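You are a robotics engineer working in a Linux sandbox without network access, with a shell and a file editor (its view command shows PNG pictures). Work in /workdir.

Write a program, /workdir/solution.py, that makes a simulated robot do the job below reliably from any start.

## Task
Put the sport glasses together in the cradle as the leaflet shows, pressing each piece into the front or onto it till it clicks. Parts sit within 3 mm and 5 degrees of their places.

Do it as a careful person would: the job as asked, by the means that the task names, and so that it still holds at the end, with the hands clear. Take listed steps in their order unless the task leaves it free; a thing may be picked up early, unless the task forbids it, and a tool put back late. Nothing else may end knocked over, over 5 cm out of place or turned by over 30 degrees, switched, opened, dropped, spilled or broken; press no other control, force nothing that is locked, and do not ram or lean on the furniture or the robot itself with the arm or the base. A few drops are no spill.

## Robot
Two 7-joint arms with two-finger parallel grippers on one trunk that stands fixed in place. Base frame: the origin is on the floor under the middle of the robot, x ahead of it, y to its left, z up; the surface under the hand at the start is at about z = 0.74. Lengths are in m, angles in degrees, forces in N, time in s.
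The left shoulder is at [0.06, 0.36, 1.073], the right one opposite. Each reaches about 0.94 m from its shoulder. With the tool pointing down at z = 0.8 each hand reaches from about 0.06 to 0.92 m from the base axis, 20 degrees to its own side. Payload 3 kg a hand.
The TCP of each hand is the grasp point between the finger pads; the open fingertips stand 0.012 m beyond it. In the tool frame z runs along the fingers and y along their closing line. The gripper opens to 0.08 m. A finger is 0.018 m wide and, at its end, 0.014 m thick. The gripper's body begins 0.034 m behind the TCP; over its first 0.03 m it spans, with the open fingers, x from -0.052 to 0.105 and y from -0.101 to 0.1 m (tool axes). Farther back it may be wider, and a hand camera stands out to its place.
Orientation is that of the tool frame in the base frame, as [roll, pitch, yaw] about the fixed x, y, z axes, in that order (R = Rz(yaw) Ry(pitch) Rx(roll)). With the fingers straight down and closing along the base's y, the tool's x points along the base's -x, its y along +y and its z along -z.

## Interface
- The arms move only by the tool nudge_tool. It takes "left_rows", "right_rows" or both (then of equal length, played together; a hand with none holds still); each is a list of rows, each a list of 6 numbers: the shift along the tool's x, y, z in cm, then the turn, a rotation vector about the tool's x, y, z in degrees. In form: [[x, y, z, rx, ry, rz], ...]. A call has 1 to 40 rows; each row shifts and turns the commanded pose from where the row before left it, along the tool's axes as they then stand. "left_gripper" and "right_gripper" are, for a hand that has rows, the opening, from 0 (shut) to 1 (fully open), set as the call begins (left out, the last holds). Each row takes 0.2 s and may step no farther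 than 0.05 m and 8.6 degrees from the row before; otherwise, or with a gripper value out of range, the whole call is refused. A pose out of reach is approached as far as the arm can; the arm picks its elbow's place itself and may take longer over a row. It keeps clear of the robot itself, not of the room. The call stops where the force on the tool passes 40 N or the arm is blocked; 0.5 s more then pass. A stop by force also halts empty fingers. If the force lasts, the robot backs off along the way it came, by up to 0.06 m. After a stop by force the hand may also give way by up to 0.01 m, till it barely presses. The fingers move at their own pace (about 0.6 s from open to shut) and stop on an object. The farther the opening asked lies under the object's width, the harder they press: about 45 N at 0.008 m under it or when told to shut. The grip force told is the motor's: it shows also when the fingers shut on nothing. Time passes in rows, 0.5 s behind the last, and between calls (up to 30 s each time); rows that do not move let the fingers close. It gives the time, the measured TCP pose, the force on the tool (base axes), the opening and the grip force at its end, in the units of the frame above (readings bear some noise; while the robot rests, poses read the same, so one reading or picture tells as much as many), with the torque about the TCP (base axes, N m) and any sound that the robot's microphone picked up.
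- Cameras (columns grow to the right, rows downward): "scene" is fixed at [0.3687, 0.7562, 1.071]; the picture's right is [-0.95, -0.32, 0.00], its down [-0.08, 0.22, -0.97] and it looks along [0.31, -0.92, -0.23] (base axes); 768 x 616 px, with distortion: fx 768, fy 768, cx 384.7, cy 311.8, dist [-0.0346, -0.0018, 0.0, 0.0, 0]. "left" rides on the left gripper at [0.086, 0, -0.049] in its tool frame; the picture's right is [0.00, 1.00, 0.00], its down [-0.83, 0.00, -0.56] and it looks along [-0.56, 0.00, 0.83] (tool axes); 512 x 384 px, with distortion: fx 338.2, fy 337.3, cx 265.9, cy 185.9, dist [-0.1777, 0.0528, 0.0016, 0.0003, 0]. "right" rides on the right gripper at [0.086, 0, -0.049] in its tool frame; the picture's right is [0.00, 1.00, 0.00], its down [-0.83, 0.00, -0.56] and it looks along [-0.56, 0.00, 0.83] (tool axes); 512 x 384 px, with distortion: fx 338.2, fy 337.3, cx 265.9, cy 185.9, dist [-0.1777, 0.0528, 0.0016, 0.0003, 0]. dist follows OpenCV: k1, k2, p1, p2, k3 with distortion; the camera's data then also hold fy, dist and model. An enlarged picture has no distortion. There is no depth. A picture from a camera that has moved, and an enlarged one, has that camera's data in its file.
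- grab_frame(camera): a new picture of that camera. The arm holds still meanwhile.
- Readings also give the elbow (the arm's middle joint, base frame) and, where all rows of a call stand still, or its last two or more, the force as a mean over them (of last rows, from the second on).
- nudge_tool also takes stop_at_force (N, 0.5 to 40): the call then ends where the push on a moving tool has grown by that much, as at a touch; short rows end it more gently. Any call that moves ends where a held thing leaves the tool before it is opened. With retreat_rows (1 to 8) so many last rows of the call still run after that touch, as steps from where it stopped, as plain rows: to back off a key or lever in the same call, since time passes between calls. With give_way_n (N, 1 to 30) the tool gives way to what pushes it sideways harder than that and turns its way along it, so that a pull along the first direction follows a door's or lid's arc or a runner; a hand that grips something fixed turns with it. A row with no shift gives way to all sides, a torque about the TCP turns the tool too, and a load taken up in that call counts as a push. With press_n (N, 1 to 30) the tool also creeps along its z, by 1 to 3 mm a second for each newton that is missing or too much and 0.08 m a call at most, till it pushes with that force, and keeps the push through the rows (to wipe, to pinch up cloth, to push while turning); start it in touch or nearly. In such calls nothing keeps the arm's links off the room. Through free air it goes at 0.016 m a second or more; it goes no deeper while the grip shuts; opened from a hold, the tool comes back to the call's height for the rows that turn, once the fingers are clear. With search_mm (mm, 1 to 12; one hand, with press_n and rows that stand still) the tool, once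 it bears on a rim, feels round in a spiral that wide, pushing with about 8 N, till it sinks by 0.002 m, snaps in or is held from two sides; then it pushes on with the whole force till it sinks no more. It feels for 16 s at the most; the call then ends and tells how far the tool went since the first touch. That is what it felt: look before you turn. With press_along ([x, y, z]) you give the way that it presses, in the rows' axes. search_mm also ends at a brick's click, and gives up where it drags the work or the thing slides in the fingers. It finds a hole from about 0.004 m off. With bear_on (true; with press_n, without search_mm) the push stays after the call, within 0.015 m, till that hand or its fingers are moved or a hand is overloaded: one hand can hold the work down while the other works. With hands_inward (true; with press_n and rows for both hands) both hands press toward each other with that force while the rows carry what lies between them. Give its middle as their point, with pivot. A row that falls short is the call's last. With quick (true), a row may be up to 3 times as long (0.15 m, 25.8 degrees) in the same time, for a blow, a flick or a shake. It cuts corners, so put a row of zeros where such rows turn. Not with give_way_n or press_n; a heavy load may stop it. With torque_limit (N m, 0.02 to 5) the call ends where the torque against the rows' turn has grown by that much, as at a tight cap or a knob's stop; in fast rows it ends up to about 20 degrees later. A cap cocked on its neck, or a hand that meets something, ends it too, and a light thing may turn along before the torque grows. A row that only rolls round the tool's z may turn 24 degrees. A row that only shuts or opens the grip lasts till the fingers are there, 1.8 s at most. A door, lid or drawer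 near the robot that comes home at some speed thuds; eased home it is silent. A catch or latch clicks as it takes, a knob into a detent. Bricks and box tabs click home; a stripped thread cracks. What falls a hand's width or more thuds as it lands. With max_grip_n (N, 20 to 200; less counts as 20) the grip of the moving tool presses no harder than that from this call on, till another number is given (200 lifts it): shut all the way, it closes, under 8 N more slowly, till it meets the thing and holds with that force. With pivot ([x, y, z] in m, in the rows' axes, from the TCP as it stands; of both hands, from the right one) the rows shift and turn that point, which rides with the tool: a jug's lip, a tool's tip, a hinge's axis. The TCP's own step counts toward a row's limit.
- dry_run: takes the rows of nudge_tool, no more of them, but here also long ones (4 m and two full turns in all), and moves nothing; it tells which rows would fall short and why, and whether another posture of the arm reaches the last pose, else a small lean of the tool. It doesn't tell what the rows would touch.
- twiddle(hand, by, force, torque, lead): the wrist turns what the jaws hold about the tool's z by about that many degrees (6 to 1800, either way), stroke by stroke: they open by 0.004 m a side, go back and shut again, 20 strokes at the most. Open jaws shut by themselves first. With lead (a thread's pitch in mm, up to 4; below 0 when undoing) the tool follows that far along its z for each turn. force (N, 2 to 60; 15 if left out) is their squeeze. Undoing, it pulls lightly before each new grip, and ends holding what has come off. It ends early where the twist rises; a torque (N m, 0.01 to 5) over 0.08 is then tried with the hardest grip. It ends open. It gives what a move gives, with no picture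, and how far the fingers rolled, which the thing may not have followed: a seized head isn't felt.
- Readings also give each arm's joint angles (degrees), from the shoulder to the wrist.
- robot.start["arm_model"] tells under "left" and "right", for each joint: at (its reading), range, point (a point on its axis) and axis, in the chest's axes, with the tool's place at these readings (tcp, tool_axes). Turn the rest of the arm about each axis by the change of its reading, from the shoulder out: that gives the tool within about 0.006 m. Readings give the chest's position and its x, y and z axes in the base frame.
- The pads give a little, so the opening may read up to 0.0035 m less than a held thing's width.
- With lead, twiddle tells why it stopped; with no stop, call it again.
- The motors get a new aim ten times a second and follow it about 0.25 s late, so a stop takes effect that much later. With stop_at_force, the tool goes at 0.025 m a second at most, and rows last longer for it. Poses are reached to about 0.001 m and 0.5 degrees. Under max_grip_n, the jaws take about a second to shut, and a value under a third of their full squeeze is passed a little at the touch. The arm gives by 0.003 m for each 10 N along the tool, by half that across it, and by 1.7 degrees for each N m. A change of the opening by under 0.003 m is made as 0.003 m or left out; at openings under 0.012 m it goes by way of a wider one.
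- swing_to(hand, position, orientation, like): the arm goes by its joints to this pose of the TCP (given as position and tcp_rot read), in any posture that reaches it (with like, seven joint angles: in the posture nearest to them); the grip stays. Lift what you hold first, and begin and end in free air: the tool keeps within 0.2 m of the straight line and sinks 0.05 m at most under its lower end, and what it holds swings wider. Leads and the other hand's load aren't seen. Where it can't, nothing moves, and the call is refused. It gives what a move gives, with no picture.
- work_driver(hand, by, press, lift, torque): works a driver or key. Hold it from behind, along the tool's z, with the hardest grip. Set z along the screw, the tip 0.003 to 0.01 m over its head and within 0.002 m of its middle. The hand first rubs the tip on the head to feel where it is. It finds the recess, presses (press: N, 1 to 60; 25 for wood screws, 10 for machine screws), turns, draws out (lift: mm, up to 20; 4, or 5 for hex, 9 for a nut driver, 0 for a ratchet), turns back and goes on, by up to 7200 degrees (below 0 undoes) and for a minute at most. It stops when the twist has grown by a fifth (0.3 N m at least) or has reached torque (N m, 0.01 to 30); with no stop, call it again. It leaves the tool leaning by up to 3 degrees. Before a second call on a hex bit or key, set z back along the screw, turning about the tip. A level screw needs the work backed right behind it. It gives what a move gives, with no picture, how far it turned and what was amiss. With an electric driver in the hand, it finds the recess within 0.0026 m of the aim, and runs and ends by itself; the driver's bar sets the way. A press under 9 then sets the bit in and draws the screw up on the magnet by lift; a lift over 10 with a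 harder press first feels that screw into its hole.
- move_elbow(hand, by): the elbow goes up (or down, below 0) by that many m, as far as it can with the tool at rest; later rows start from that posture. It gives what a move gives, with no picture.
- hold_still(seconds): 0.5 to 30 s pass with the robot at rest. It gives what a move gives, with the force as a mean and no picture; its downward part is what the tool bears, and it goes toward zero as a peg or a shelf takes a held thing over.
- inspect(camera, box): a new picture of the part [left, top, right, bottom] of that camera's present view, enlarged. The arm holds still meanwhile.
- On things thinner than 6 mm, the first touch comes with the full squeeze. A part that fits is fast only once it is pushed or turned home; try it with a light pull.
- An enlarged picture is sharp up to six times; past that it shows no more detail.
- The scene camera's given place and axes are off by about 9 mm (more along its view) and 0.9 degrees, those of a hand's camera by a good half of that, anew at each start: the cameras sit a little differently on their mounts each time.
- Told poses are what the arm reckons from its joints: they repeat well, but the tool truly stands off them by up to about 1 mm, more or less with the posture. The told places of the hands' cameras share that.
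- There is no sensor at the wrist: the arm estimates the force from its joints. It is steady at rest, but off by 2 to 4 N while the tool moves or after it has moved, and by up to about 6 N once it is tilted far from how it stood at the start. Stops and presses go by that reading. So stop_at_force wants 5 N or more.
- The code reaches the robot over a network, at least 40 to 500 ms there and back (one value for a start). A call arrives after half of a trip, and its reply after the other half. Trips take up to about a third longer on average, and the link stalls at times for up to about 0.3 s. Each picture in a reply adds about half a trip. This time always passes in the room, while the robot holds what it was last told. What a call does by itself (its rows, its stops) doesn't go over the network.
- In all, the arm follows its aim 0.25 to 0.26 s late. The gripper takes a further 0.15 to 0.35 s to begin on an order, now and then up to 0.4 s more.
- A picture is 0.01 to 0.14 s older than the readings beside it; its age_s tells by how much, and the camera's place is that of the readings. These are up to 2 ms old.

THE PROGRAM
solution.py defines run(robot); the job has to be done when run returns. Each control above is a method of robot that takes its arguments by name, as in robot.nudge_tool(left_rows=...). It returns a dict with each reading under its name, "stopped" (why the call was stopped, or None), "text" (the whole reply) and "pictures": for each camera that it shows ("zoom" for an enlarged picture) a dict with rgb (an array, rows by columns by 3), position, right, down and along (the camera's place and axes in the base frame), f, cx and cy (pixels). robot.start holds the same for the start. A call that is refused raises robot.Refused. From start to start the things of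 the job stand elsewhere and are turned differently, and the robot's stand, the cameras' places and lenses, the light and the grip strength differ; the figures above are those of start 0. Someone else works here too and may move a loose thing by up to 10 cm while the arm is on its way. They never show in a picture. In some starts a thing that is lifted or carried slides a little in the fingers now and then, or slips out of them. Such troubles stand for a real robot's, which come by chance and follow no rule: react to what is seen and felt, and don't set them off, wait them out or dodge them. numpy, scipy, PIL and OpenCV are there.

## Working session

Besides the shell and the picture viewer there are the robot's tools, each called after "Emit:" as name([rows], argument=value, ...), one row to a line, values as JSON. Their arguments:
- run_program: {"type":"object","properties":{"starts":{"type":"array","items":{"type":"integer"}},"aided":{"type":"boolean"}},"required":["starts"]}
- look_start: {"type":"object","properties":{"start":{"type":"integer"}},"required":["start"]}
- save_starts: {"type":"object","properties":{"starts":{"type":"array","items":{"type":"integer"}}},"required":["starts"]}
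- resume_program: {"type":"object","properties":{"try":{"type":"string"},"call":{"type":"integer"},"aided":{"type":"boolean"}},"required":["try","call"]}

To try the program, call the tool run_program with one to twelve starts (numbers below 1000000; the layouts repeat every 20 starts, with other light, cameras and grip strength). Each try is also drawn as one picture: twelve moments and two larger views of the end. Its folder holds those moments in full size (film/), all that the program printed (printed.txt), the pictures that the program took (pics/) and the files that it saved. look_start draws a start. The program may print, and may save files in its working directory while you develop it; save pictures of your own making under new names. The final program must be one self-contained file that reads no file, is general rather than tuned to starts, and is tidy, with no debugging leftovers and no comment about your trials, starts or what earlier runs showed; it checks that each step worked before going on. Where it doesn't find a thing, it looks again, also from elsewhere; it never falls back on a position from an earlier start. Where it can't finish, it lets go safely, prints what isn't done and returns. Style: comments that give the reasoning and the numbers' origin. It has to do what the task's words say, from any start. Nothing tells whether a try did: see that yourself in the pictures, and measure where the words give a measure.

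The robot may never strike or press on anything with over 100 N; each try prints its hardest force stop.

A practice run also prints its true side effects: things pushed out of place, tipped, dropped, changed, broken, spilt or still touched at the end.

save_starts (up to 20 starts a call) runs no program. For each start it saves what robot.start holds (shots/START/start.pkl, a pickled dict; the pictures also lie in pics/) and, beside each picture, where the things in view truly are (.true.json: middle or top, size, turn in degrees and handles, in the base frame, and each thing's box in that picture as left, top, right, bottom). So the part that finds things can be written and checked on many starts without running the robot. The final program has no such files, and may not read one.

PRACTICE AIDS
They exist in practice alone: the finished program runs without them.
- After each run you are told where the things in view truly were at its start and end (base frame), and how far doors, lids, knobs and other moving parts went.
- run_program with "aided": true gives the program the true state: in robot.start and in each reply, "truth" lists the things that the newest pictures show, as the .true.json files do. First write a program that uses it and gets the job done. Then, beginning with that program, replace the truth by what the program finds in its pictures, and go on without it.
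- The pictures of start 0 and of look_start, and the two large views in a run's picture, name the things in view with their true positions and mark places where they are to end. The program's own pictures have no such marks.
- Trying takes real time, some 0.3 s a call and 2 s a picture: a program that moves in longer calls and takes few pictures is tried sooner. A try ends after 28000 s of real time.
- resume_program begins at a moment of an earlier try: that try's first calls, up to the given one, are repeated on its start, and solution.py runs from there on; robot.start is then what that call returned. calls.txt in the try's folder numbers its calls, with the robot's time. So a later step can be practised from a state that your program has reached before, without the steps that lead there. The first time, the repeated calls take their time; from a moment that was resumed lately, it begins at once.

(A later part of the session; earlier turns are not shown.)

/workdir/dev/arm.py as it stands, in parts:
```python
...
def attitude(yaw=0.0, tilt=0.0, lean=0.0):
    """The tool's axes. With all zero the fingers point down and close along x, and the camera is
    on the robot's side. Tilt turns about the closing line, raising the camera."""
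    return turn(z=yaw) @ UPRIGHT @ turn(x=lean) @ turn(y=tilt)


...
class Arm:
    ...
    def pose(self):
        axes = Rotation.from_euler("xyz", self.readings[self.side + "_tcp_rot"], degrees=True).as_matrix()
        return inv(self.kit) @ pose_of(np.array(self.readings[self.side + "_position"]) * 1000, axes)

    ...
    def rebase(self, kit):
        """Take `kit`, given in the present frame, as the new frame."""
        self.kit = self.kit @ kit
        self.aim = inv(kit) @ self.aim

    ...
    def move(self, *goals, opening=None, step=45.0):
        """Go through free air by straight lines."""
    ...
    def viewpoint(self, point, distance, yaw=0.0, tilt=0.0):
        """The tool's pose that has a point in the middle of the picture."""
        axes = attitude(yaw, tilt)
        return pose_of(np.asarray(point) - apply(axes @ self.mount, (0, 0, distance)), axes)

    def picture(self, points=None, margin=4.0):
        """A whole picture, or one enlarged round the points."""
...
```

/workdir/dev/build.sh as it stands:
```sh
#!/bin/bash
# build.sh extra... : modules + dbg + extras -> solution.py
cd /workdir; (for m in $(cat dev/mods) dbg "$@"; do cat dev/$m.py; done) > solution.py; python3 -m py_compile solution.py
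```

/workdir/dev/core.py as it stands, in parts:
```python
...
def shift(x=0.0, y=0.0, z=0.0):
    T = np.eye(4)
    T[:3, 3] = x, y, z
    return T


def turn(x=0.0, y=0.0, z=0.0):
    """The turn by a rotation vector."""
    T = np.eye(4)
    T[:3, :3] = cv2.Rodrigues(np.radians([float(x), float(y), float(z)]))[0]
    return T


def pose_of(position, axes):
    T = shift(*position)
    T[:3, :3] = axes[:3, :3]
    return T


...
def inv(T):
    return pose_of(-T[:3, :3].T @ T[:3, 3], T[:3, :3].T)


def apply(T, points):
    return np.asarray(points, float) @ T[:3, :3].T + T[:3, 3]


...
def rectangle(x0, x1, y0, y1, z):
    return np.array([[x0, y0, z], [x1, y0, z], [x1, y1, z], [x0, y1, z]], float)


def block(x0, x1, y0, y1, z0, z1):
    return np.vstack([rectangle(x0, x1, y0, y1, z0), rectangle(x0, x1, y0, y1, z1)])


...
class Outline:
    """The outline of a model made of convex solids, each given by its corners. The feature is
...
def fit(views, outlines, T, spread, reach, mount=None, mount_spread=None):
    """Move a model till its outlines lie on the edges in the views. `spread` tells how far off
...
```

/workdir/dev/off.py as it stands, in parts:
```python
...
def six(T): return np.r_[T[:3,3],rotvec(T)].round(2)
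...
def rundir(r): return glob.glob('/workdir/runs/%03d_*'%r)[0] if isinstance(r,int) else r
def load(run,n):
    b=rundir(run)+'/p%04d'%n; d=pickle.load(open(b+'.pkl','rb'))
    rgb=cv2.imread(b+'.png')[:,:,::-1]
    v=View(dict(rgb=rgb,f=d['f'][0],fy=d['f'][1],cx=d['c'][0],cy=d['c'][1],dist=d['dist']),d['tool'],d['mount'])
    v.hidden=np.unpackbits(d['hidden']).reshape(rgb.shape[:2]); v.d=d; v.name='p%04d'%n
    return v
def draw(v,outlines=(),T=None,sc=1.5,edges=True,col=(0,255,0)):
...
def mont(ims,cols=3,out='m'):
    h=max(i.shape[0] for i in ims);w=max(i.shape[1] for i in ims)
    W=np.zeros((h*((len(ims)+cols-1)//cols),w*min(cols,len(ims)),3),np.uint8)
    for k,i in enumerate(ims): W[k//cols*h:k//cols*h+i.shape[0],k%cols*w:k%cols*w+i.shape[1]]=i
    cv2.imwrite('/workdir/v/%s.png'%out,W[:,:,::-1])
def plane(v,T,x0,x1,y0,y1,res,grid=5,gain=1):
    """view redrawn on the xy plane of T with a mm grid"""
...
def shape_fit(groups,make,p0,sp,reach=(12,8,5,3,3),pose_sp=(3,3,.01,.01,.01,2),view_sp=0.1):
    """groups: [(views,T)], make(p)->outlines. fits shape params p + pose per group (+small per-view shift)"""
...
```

```bash
cd /workdir/dev; grep -v "STATE" ../runs/010*/log.txt | sed 's/the force on the tool changed.*as far along as the tool got//' | cut -c1-200; ls ../runs/010*/ | grep png | tr '\n' ' '; tail -3 ../runs/010*/calls.txt | cut -c1-200; python3 - <<'E'
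from off import *
ns=sorted(int(f[-8:-4]) for f in glob.glob(rundir(10)+'/p0*.png'))
mont([draw(load(10,n),sc=.75) for n in ns],5)
E
```

```text
['stopped', 'text', 'time_s', 'left_position', 'left_tcp_rot', 'left_wrist_force', 'left_torque', 'left_width', 'left_finger_force', 'left_joint angles', 'left_elbow', 'right_position', 'right_tcp_rot
4813
   #95 t=118 r move 6 to [227.8  16.  116.    0.  -20.    0. ] err [-0.1 -0.8  0.9] F [ 0.6 -0.2  0.9] w 24.4 0.0  
   pic p0096 right run
   #97 t=120 r move 6 to [227.8  16.   36.    0.  -20.    0. ] err [ 0.  -0.5  1. ] F [-0.9 -0.2  1.2] w 24.4 0.0  
   #98 t=121 r jaws 2 to [227.8   15.84  36.34  -0.   -19.99  -0.03] err [ 0.  -0.3  0.7] F [-0.9  0.   1.2] w 2.2 33.3  
   #99 t=122 r move 4 to [227.8  16.   66.    0.  -20.    0. ] err [-0.6  0.   0. ] F [-0.4 -1.2  1.7] w 2.2 32.9  
   pic p0100 right run
   #101 t=124 r move 6 to [   0. -110.  130.    0.  -20.    0.] err [-0.6  0.6  0.4] F [-0.   0.   1.3] w 2.2 33.2  
   #102 t=128 l move 15 to [-135.3  -112.13  180.21  -90.    -50.      0.  ] err [ 0.2 -0.3 -0.2] F [ 2.2 -0.6  0.9] w 79.9 0.0  
   #103 t=129 r move 1 to [  -0.12 -109.88  130.09    0.    -20.      0.  ] err [-0.8  0.6 -0.1] F [-0.4 -0.3  0.9] w 2.2 33.1  
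   pic p0104 left side
   #105 t=130 r move 6 to [  -0.12 -109.88  130.09   45.    -20.      0.  ] err [-0.5  1.  -0.5] F [-0.6 -1.6  1. ] w 2.2 32.8  
   pic p0106 left side
   #107 t=132 r move 6 to [  -0.12 -109.88  130.09   90.    -20.      0.  ] err [-0.3  0.7 -0.2] F [ 0.8 -0.7  0.8] w 2.2 33.1  
   pic p0108 left side
   #109 t=135 r move 12 to [  -0.12 -109.88  130.09   -0.02  -20.      0.09] err [-0.9  1.3 -0.3] F [0.4 0.  2.1] w 2.2 32.6  
   #110 t=137 l move 5 to [-330. -130.  200.  -90.  -20.    0.] err [-0.6 -1.  -0.4] F [ 1.7 -0.5  0.4] w 79.9 0.0  
   #111 t=138 r move 3 to [ 70.  -3.  90.   0. -20.   0.] err [-0.1  0.4 -0.5] F [ 0.1 -0.9  4.7] w 2.2 32.7  
   pic p0112 right front
   fit front ['p0112'] [ 0.  3. 13.  0.  0.  0.] -> [ 0.02  2.98 12.84 -0.22 -0.01  0.14] share 0.95
   pic p0113 right run
   #114 t=139 r move 2 to [ 70.53  -2.57  62.38   0.14 -19.78   0.01] err [-0.2  0.8 -0.2] F [-0.  -0.5  2.3] w 2.2 33.0  
   pic p0115 right run
   #116 t=143 r touch 22 to [ 70.53  -2.57  47.38   0.14 -19.78   0.01] err [-0.7  0.9  8.1] F [-0.  -1.6  4.7] w 2.2 32.9 {'stop_at_force': 6} {'stopped': "stopped in row 16 (right hand): ", 'stopped
sunk [ 0.45  0.73  3.95  0.16 -0.01 -0.11]
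   pic p0117 right run
   #118 t=147 r touch 23 to [ 69.79  -1.66  33.51   0.19 -19.78   0.19] err [ 0.4 -0.1 20.7] F [ 1.3 -1.4  5.5] w 2.2 32.7 {'stop_at_force': 26} {'stopped': "stopped in row 15 (right hand): ", 'heard'
sunk [ 0.99  0.33  5.14 -0.11 -0.31 -0.01]
   #119 t=148 r jaws 2 to [ 70.19  -1.76  54.21   0.19 -20.08  -0.09] err [ 0.   0.2 -1.1] F [ 0.8 -0.5  2.9] w 20.3 0.0  
   #120 t=149 r move 2 to [ 70.19  -1.76 114.21   0.19 -20.08  -0.09] err [-0.2 -0.1 -1.2] F [0.4 0.3 1.2] w 20.3 0.0  
   pic p0121 right run
TRUE side shield [69.89 -3.07 39.71] -90.0 0 [0.768, 0.809]
TRUE side shield [141.91  13.87  22.71] -90.0 0 [0.751, 0.792]
   #122 t=151 r move 7 to [217.  91. 194.   0. -20.   2.] err [0.3 0.1 0.6] F [-0.4 -0.1  2.5] w 24.4 0.1  
   pic p0123 right run
   #124 t=153 r move 5 to [217.  91. 124.   0. -20.   2.] err [ 0.9 -0.4 -0.5] F [ 1.1 -0.9  2.7] w 24.4 0.0  
   #125 t=154 r jaws 2 to [217.29  90.88 123.83  -0.04 -20.07   1.96] err [ 0.2 -0.2  0.7] F [-0.2  0.2  1.5] w 0.0 23.6  
   #126 t=156 r move 6 to [217.  91. 154.   0. -20.   2.] err [ 0.4 -0.5 -0.1] F [ 0.5 -0.5  0.9] w 0.0 23.8  
   pic p0127 right run
   #128 t=160 r move 10 to [   0. -110.  200.    0.  -20.    0.] err [1.1 0.6 0.3] F [-0.5  0.1  1.2] w 0.0 24.0  
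   #129 t=161 l move 5 to [-135.3  -112.13  199.21  -90.    -50.      0.  ] err [ 0.4 -0.5  0.1] F [ 2.  -1.8  0. ] w 79.9 0.1  
   #130 t=163 r move 1 to [   0.22 -109.87  200.07    0.    -20.      0.  ] err [-0.1 -0.1  0.3] F [0.7 0.9 1. ] w 0.0 24.0  
   pic p0131 left side
   pic p0132 left side
   #133 t=165 r move 6 to [   0.22 -109.87  200.07   45.    -20.      0.  ] err [ 0.1 -0.6  0.3] F [0.9 0.6 0.2] w 0.0 23.5  
   pic p0134 left side
   pic p0135 left side
   #136 t=167 r move 6 to [   0.22 -109.87  200.07   90.    -20.      0.  ] err [-0.5  0.   0.4] F [-1.1  1.6  1.6] w 0.0 23.4  
   pic p0137 left side
   pic p0138 left side
   #139 t=170 r move 12 to [   0.22 -109.87  200.07    0.01  -20.02    0.  ] err [ 0.1 -0.1 -0.3] F [0.6 1.2 3. ] w 0.0 23.8  
TRUE left sport temple [   6.81 -101.99  141.73] -88.0 5 [0.825, 0.957]
TRUE right sport temple [147.97  93.88  66.69] -90.0 4 [0.75, 0.881]
   #140 t=172 l move 5 to [-330. -130.  200.  -90.  -20.    0.] err [-0.  -0.6 -0.2] F [-0.1 -0.3  0. ] w 79.9 0.0  
   pic p0141 right run
   pic p0142 right run
   #143 t=173 r move 4 to [ 62.  14. 165.   0. -20.   0.] err [-0. -0.  0.] F [ 0.1 -0.4  3. ] w 0.0 23.6  
   pic p0144 right front
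   fit front ['p0144'] [ 0.02  2.98 12.84 -0.22 -0.01  0.14] -> [ 0.1   2.16 13.45 -0.3   0.1   1.04] share 0.94
   pic p0145 right run
film.png p0096.png p0100.png p0104.png p0106.png p0108.png p0112.png p0113.png p0115.png p0117.png p0121.png p0123.png p0127.png p0131.png p0132.png p0134.png p0135.png p0137.png p0138.png p0141.png p0142.png p0144.png p0145.png 143 173.0 s nudge_tool
144 173.1 s inspect
145 173.2 s inspect
```

View /workdir/v/m.png

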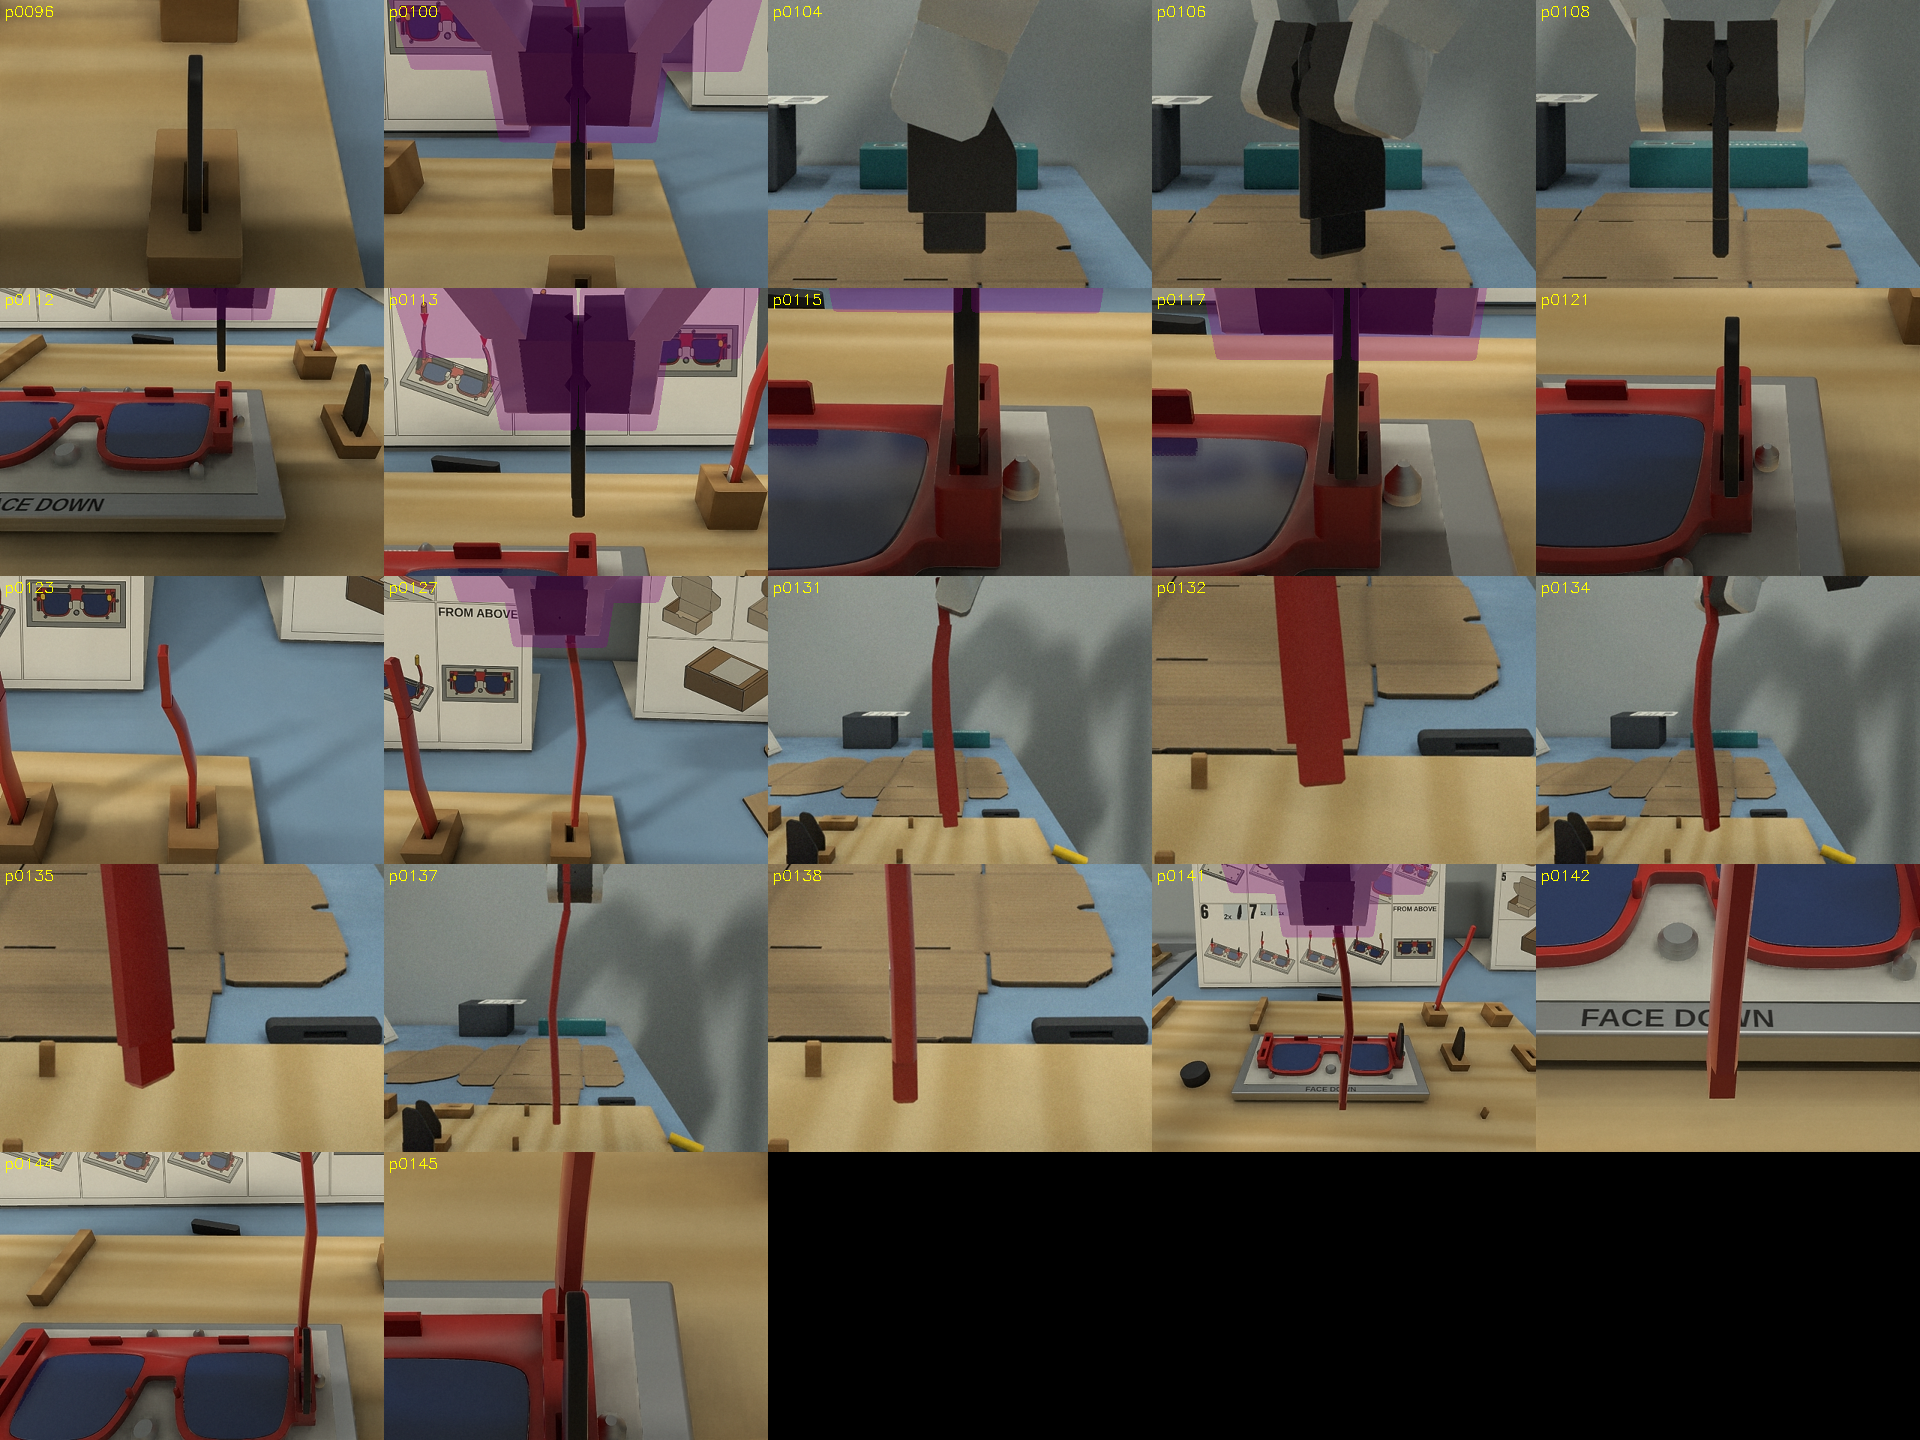

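```bash
cd /workdir/dev
sed -n 1,14p e7.py > e8.py; cat >> e8.py <<'E'
    L.rebase(inv(L.kit)@a); R.rebase(inv(R.kit)@b@shift(z=-3.6)); R.mount=shift(z=3.6)@R.mount
    P=lambda x,y,z,*a: pose_of((x,y,z),attitude(*a))
    L.move(L.viewpoint((10,-110,130),215,-90,-54),opening=80)
    for yaw in (35,65,90):
        R.move(P(0,-110,130,yaw,0),opening=80)
        L.picture(apply(R.pose(),block(-9,9,-50,-40,-10,12)),2)
    R.move(P(0,-110,130,90,-60),opening=14); L.picture(apply(R.pose(),block(-9,9,-12,12,-10,12)),2)
    R.move(P(0,-110,130,0,0),opening=14); L.picture(apply(R.pose(),block(-9,9,-12,12,-10,12)),2)
E
sed -n 12,16p e8.py | cut -c1-100; ./build.sh e8; head -1 ../runs/010*/log.txt
```

```text
    robot.start.setdefault('arm_model',{'left':{'point':[[.06,.36,0]]},'right':{'point':[[.06,-.36,0
    L,R=Arm(robot,'left',rd),Arm(robot,'right',rd)
    a,L.mount,b,R.mount=pickle.loads(base64.b64decode('gASV7gIAAAAAAAAojBZudW1weS5fY29yZS5tdWx0aWFyc
    L.rebase(inv(L.kit)@a); R.rebase(inv(R.kit)@b@shift(z=-3.6)); R.mount=shift(z=3.6)@R.mount
    P=lambda x,y,z,*a: pose_of((x,y,z),attitude(*a))
['stopped', 'text', 'time_s', 'left_position', 'left_tcp_rot', 'left_wrist_force', 'left_torque', 'left_width', 'left_finger_force', 'left_joint angles', 'left_elbow', 'right_position', 'right_tcp_rot', 'right_wrist_force', 'right_torque', 'right_width', 'right_finger_force', 'right_joint angles', 'right_elbow', "right joints allow a turn about the tool's z of", 'chest position', 'chest axes', 'truth', 'pictures', 'arm_model']
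```

Emit:
resume_program(try="009_start19", call=92)

```text
start 19: the program crashed; ended at 121 s after 4 calls; force stops 1, the hardest at 58 N; side effects: none; picture: runs/011_start19/film.png
truly, at the start (base frame, m): frame front middle [0.691, 0.132, 0.767], turned -90.0 degrees; left mirror lens middle [0.576, 0.102, 0.764], turned -90.0 degrees; nose pad middle [0.516, 0.15, 0.753], turned 32.0 degrees; brow pad middle [0.434, -0.337, 0.744], turned 3.0 degrees; side shield middle [0.606, -0.269, 0.772], turned -90.0 degrees; left sport temple middle [0.686, -0.263, 0.816], turned -90.0 degrees; ear grip middle [0.385, -0.199, 0.749], turned -180.0 degrees; right mirror lens middle [0.575, 0.187, 0.764], turned -90.0 degrees; nose pad middle [0.373, 0.07, 0.744], turned -40.0 degrees; brow pad middle [0.75, -0.038, 0.745], turned -104.0 degrees; side shield middle [0.606, -0.183, 0.772], turned -90.0 degrees; right sport temple middle [0.686, -0.188, 0.816], turned -90.0 degrees; ear grip middle [0.463, -0.066, 0.753], turned 62.0 degrees; glazing cradle middle [0.592, -0.041, 0.759], turned -90.0 degrees; nose rest middle [0.621, 0.334, 0.776], turned -90.0 degrees; nose rest middle [0.681, 0.334, 0.776], turned -90.0 degrees
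truly, at the end (base frame, m): frame front middle [0.596, -0.041, 0.769], turned -90.0 degrees; left mirror lens middle [0.593, -0.078, 0.766], turned -90.0 degrees; nose pad middle [0.517, 0.15, 0.753], turned 30.0 degrees; brow pad middle [0.434, -0.337, 0.744], turned 3.0 degrees; side shield middle [0.607, -0.269, 0.772], turned -90.0 degrees; left sport temple middle [0.686, -0.262, 0.816], turned -90.0 degrees; ear grip middle [0.385, -0.199, 0.749], turned -180.0 degrees; right mirror lens middle [0.593, -0.004, 0.766], turned -90.0 degrees; nose pad middle [0.373, 0.07, 0.744], turned -40.0 degrees; brow pad middle [0.75, -0.038, 0.745], turned -104.0 degrees; side shield middle [0.606, -0.183, 0.772], turned -90.0 degrees; right sport temple middle [0.686, -0.189, 0.816], turned -90.0 degrees; ear grip middle [0.463, -0.066, 0.753], turned 63.0 degrees; glazing cradle middle [0.593, -0.041, 0.759], turned -90.0 degrees; glasses job board middle [0.567, -0.041, 0.754], turned -90.0 degrees; sport glasses leaflet middle [0.887, -0.019, 0.873], turned -88.0 degrees
Traceback (most recent call last):
  File "solution.py", line 553, in run
    R.move(P(0,-110,130,yaw,0),opening=80)
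    ~~~~~~^^^^^^^^^^^^^^^^^^^^^^^^^^^^^^^^
  File "solution.py", line 363, in move
    raise Trouble("the %s arm was stopped: %s" % (self.side, reply["stopped"]))
<run_path>.Trouble: the right arm was stopped: stopped in row 4 (left hand): the force on the tool passed its limit at 58 N (the readings are from after the stop) (hand on the other arm); the commanded pose is now the measured one
```

```bash
cd /workdir/dev; python3 - <<'E'
from off import *
ns=sorted(int(f[-8:-4]) for f in glob.glob(rundir(11)+'/p0*.png'))
V=[load(11,n) for n in ns]
for v in V: v.rgb=255*(v.rgb/255)**.55
mont([draw(v,sc=1.2) for v in V],3)
E
```

```text
Traceback (most recent call last):
  File "<stdin>", line 5, in <module>
  File "/workdir/dev/off.py", line 28, in mont
    h=max(i.shape[0] for i in ims);w=max(i.shape[1] for i in ims)
ValueError: max() iterable argument is empty
```

View /workdir/v/m.png

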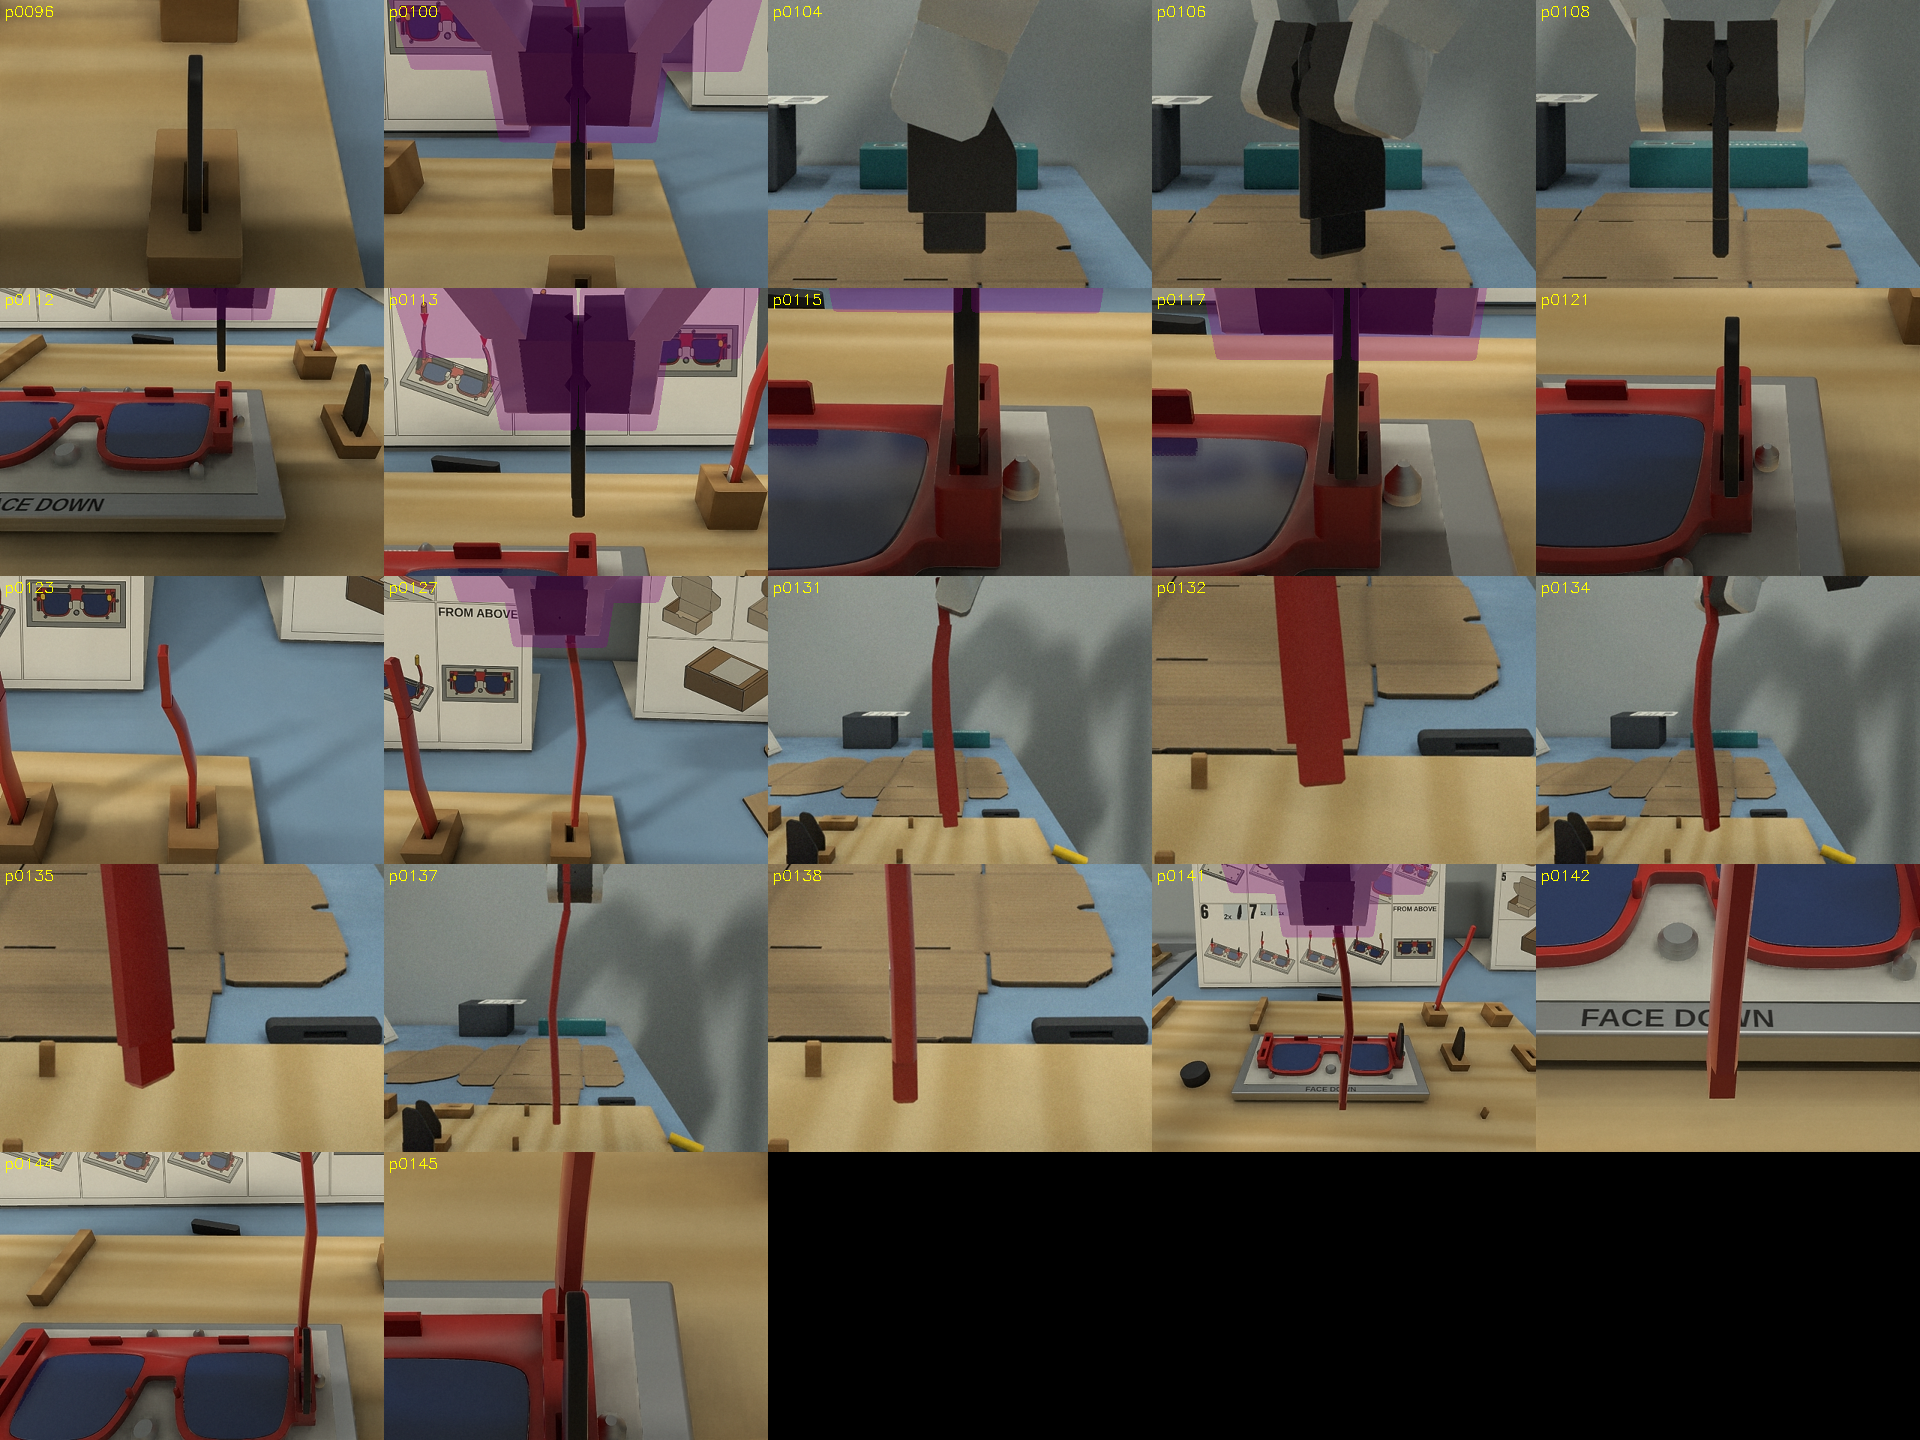

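```bash
cd /workdir/dev; sed -i 's/L.move(L.viewpoint((10,-110,130),215,-90,-54),opening=80)/R.move(P(0,-110,130)); L.move(L.viewpoint((0,-110,125),250,-90,-54),opening=80)/; s/P(0,-110,130,90,-60)/P(0,-110,130,90,-50)/' e8.py; ./build.sh e8
```

```text
(no output)
```

Emit:
resume_program(try="009_start19", call=92)

```text
start 19: the program ran to its end; ended at 132 s after 14 calls; force stops 0; side effects: none; picture: runs/012_start19/film.png
truly, at the start (base frame, m): frame front middle [0.691, 0.132, 0.767], turned -90.0 degrees; left mirror lens middle [0.576, 0.102, 0.764], turned -90.0 degrees; nose pad middle [0.516, 0.15, 0.753], turned 32.0 degrees; brow pad middle [0.434, -0.337, 0.744], turned 3.0 degrees; side shield middle [0.606, -0.269, 0.772], turned -90.0 degrees; left sport temple middle [0.686, -0.263, 0.816], turned -90.0 degrees; ear grip middle [0.385, -0.199, 0.749], turned -180.0 degrees; right mirror lens middle [0.575, 0.187, 0.764], turned -90.0 degrees; nose pad middle [0.373, 0.07, 0.744], turned -40.0 degrees; brow pad middle [0.75, -0.038, 0.745], turned -104.0 degrees; side shield middle [0.606, -0.183, 0.772], turned -90.0 degrees; right sport temple middle [0.686, -0.188, 0.816], turned -90.0 degrees; ear grip middle [0.463, -0.066, 0.753], turned 62.0 degrees; glazing cradle middle [0.592, -0.041, 0.759], turned -90.0 degrees; nose rest middle [0.621, 0.334, 0.776], turned -90.0 degrees; nose rest middle [0.681, 0.334, 0.776], turned -90.0 degrees
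truly, at the end (base frame, m): frame front middle [0.596, -0.041, 0.769], turned -90.0 degrees; left mirror lens middle [0.593, -0.078, 0.766], turned -90.0 degrees; nose pad middle [0.517, 0.15, 0.753], turned 30.0 degrees; brow pad middle [0.434, -0.337, 0.744], turned 3.0 degrees; side shield middle [0.607, -0.269, 0.772], turned -90.0 degrees; left sport temple middle [0.686, -0.262, 0.816], turned -90.0 degrees; ear grip middle [0.385, -0.199, 0.749], turned -180.0 degrees; right mirror lens middle [0.593, -0.004, 0.766], turned -90.0 degrees; nose pad middle [0.373, 0.07, 0.744], turned -40.0 degrees; brow pad middle [0.75, -0.038, 0.745], turned -104.0 degrees; side shield middle [0.606, -0.183, 0.772], turned -90.0 degrees; right sport temple middle [0.686, -0.189, 0.816], turned -90.0 degrees; ear grip middle [0.463, -0.066, 0.753], turned 63.0 degrees; glasses job board middle [0.567, -0.041, 0.754], turned -90.0 degrees; glazing cradle middle [0.593, -0.041, 0.759], turned -90.0 degrees; nose rest middle [0.621, 0.334, 0.776], turned -90.0 degrees
truly, parts that move: brown mailer left inner wall turns from 90 (shut) to 0 (open) degrees: 0 at the start, 0 to 0 on the way, 0 at the end
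```

```bash
cd /workdir/dev; rm ../v/m.png; python3 - <<'E'
from off import *
ns=sorted(int(f[-8:-4]) for f in glob.glob(rundir(12)+'/p0*.png'))
V=[load(12,n) for n in ns]
for v in V: v.rgb=255*(v.rgb/255)**.55
mont([draw(v,sc=1.1) for v in V],3)
E
```

```text
(no output)
```

View /workdir/v/m.png

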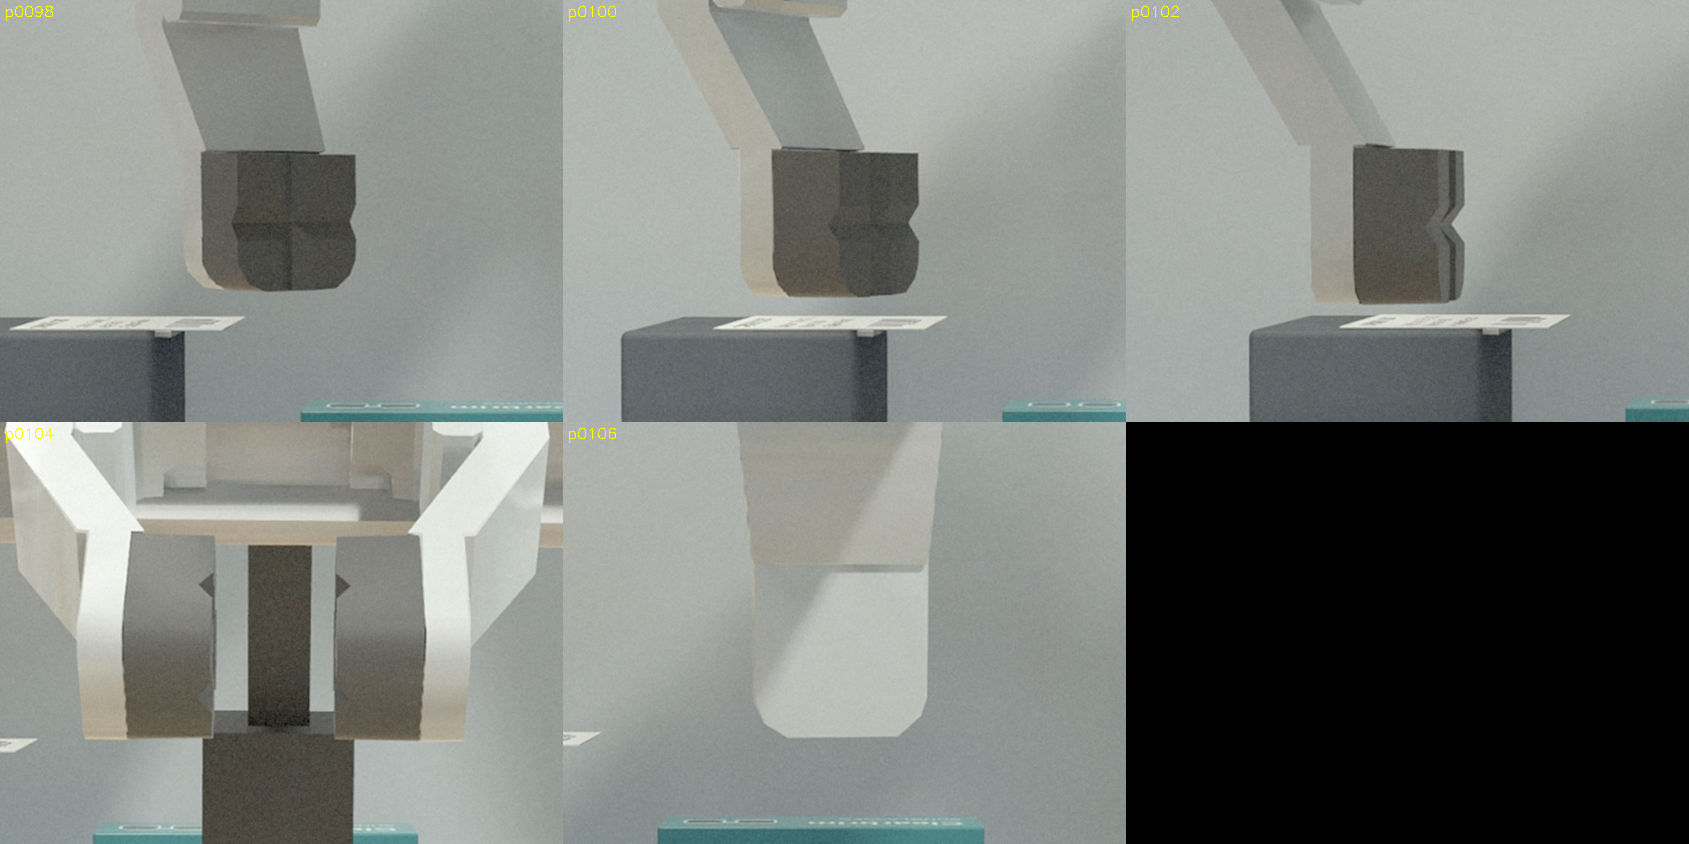

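```bash
cd /workdir/dev; python3 - <<'E'
from off import *
side=turn(z=90)@turn(x=90); T=shift(0,-110,0)
ims=[plane(load(10,131),T@shift(5)@side,-20,25,65,215,6,5,1.5),plane(load(10,137),T@shift(-8)@side,-20,25,65,215,6,5,1.5),
 plane(load(10,132),T@shift(10)@side,-5,20,70,107.5,24,2,1.5),plane(load(10,104),T@side,-15,15,90,140,18,2,2)]
cv2.imwrite('../v/m.png',np.hstack([i[:900] for i in ims])[:,:,::-1])
for n in (123,127,131,134,137,141,145):
    v=load(10,n)
    for t in v.d['truth']:
        if 'left sport' in t['name']: print(n,apply(inv(v.d['kit']),np.array(t['centre'])*1000),t['yaw'],t['tilt'],t['foot_top_z'])
E
```

```text
123 [220.97  93.83  66.7 ] -90.0 4 [0.75, 0.881]
127 [225.97  97.83  96.7 ] -88.0 5 [0.78, 0.911]
131 [   6.78 -101.95  141.76] -88.0 5 [0.826, 0.957]
134 [  -1.21 -100.91  141.77] -42.0 6 [0.826, 0.957]
137 [  -8.22 -102.88  141.77] 2.0 5 [0.826, 0.957]
141 [   6.81 -101.99  141.73] -88.0 5 [0.825, 0.957]
145 [ 68.91  21.95 107.71] -88.0 5 [0.791, 0.922]
```

View /workdir/v/m.png

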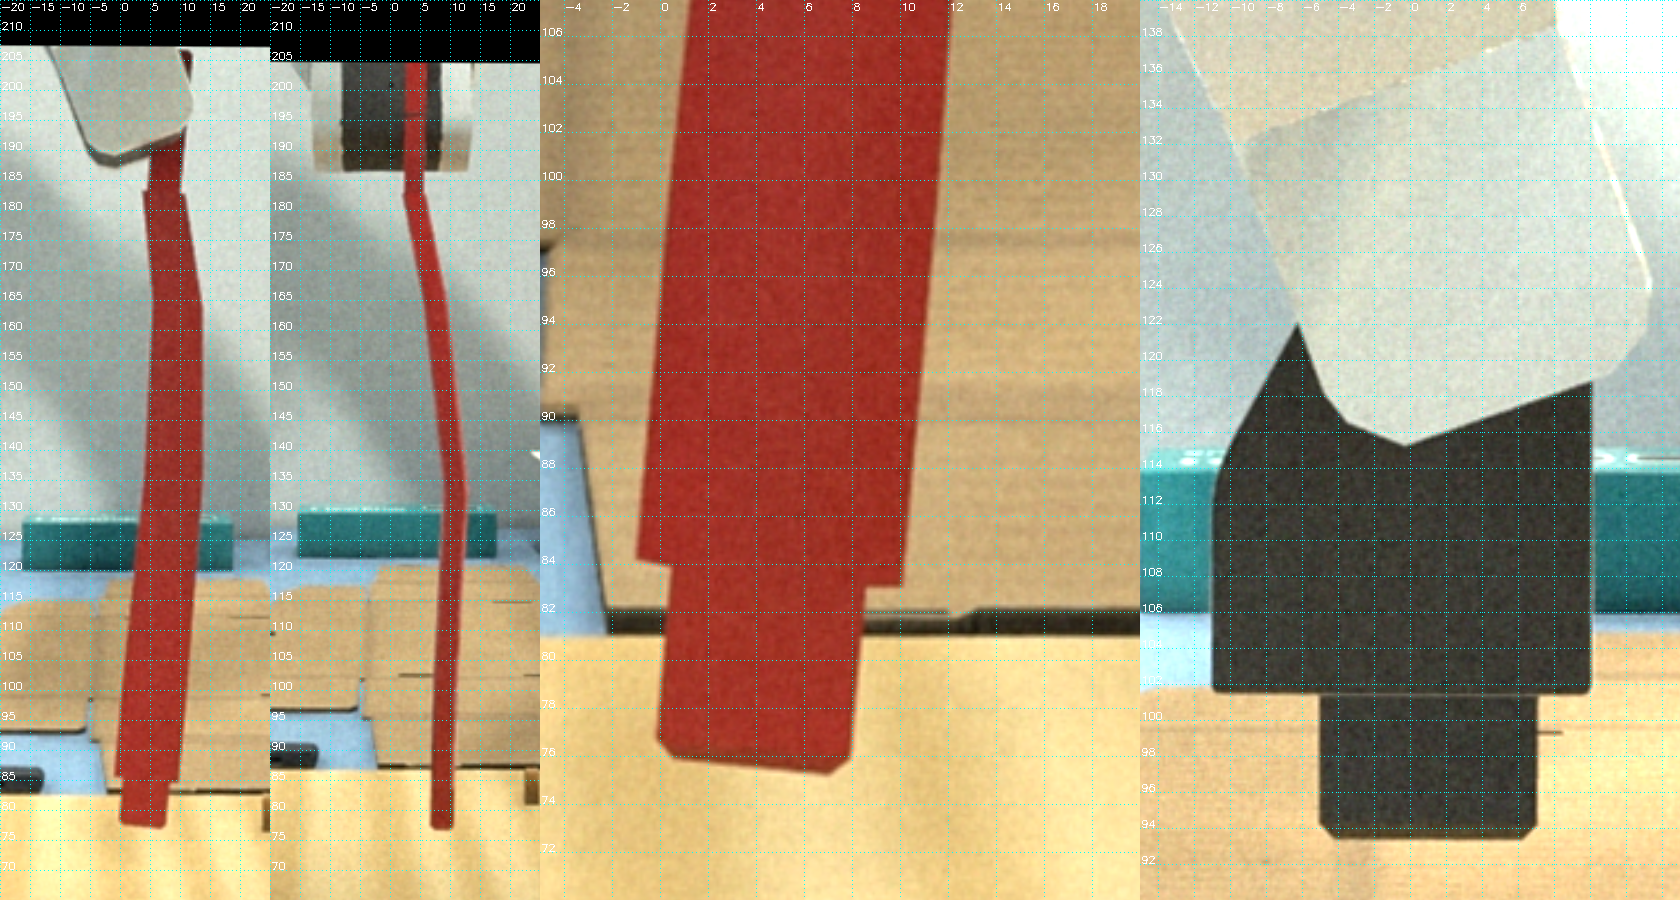

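```bash
cd /workdir/dev; cat > g7.py <<'E'
from off import *
def make(p):
    z1,x1,y1,w1,z2,x2,y2,w2,z3,x3,y3,w3,t0,t1,t3,ts,ws,tt,w0=p
    R=lambda x,y,t,w,z: rectangle(x-t/2,x+t/2,y-w/2,y+w/2,z)
    N=[R(0,0,t0,w0,8),R(x1,y1,t1,w1,z1),R(x2,y2,(t1+t3)/2,w2,z2),R(x3,y3,t3,w3,z3)]
    S=[np.vstack(N[i:i+2]) for i in range(3)]+[block(-tt/2,tt/2,-4,4,0.3,8.5),np.vstack([R(x3,y3,ts,ws,z3-1),R(x3,y3,ts,ws,130)])]
    return [Outline(S,redness,0.05)]
p0=[58,1.5,0,10.2,89,-3,-2,8.3,106,-7.5,-6,7,3.8,3.5,3.3,3,5.4,4,11]
Tin=shift(8.3,4,-124)@turn(x=-5)@turn(y=1.3)@turn(z=2)
G=[]
for ns,yaw in (((131,132),0),((134,135),45),((137,138),90),((141,142),0)):
    W=shift(0,-110,200)@turn(z=yaw)
    for n in ns:
        v=load(10,n); v.pose=inv(W)@v.pose; G.append(v)
Tin=fit(G[:6],make(p0),Tin,(3,3,3,2,2,2),4)[0]
S=[load(8,n) for n in (67,68,69,72,73,74)]
Ts=fit(S,make(p0),shift(227.5,96,2)@turn(y=-3),(3,3,3,2,2,2),3)[0]; print(six(Tin),six(Ts))
p,T,VT=shape_fit([(G[:6],Tin,(2,2,2,2,2,2)),(S,Ts,(2,2,2,2,2,2))],make,p0,[3,2,2,1,3,2,2,1,2,2,2,1]+[.5]*7,view_sp=0.5,reach=(8,6,4,3,3))
print(p.round(2).tolist(),six(T[0]),six(T[1]))
mont([draw(v,make(p),t,.9) for v,t in VT],4)
E
python3 g7.py
```

```text
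[   8.24    3.85 -123.38   -5.03    1.4     2.21] [227.91  95.87   2.94  -0.15  -2.29   1.31]
[58.82, 1.4, 0.02, 9.97, 89.74, -2.33, -2.06, 8.04, 108.37, -6.8, -5.68, 7.9, 3.21, 3.2, 2.66, 3.42, 5.59, 3.85, 11.0] [   8.37    3.06 -123.36   -5.24    0.99    2.75] [227.88  96.15   2.94  -0.11  -2.67   2.61]
```

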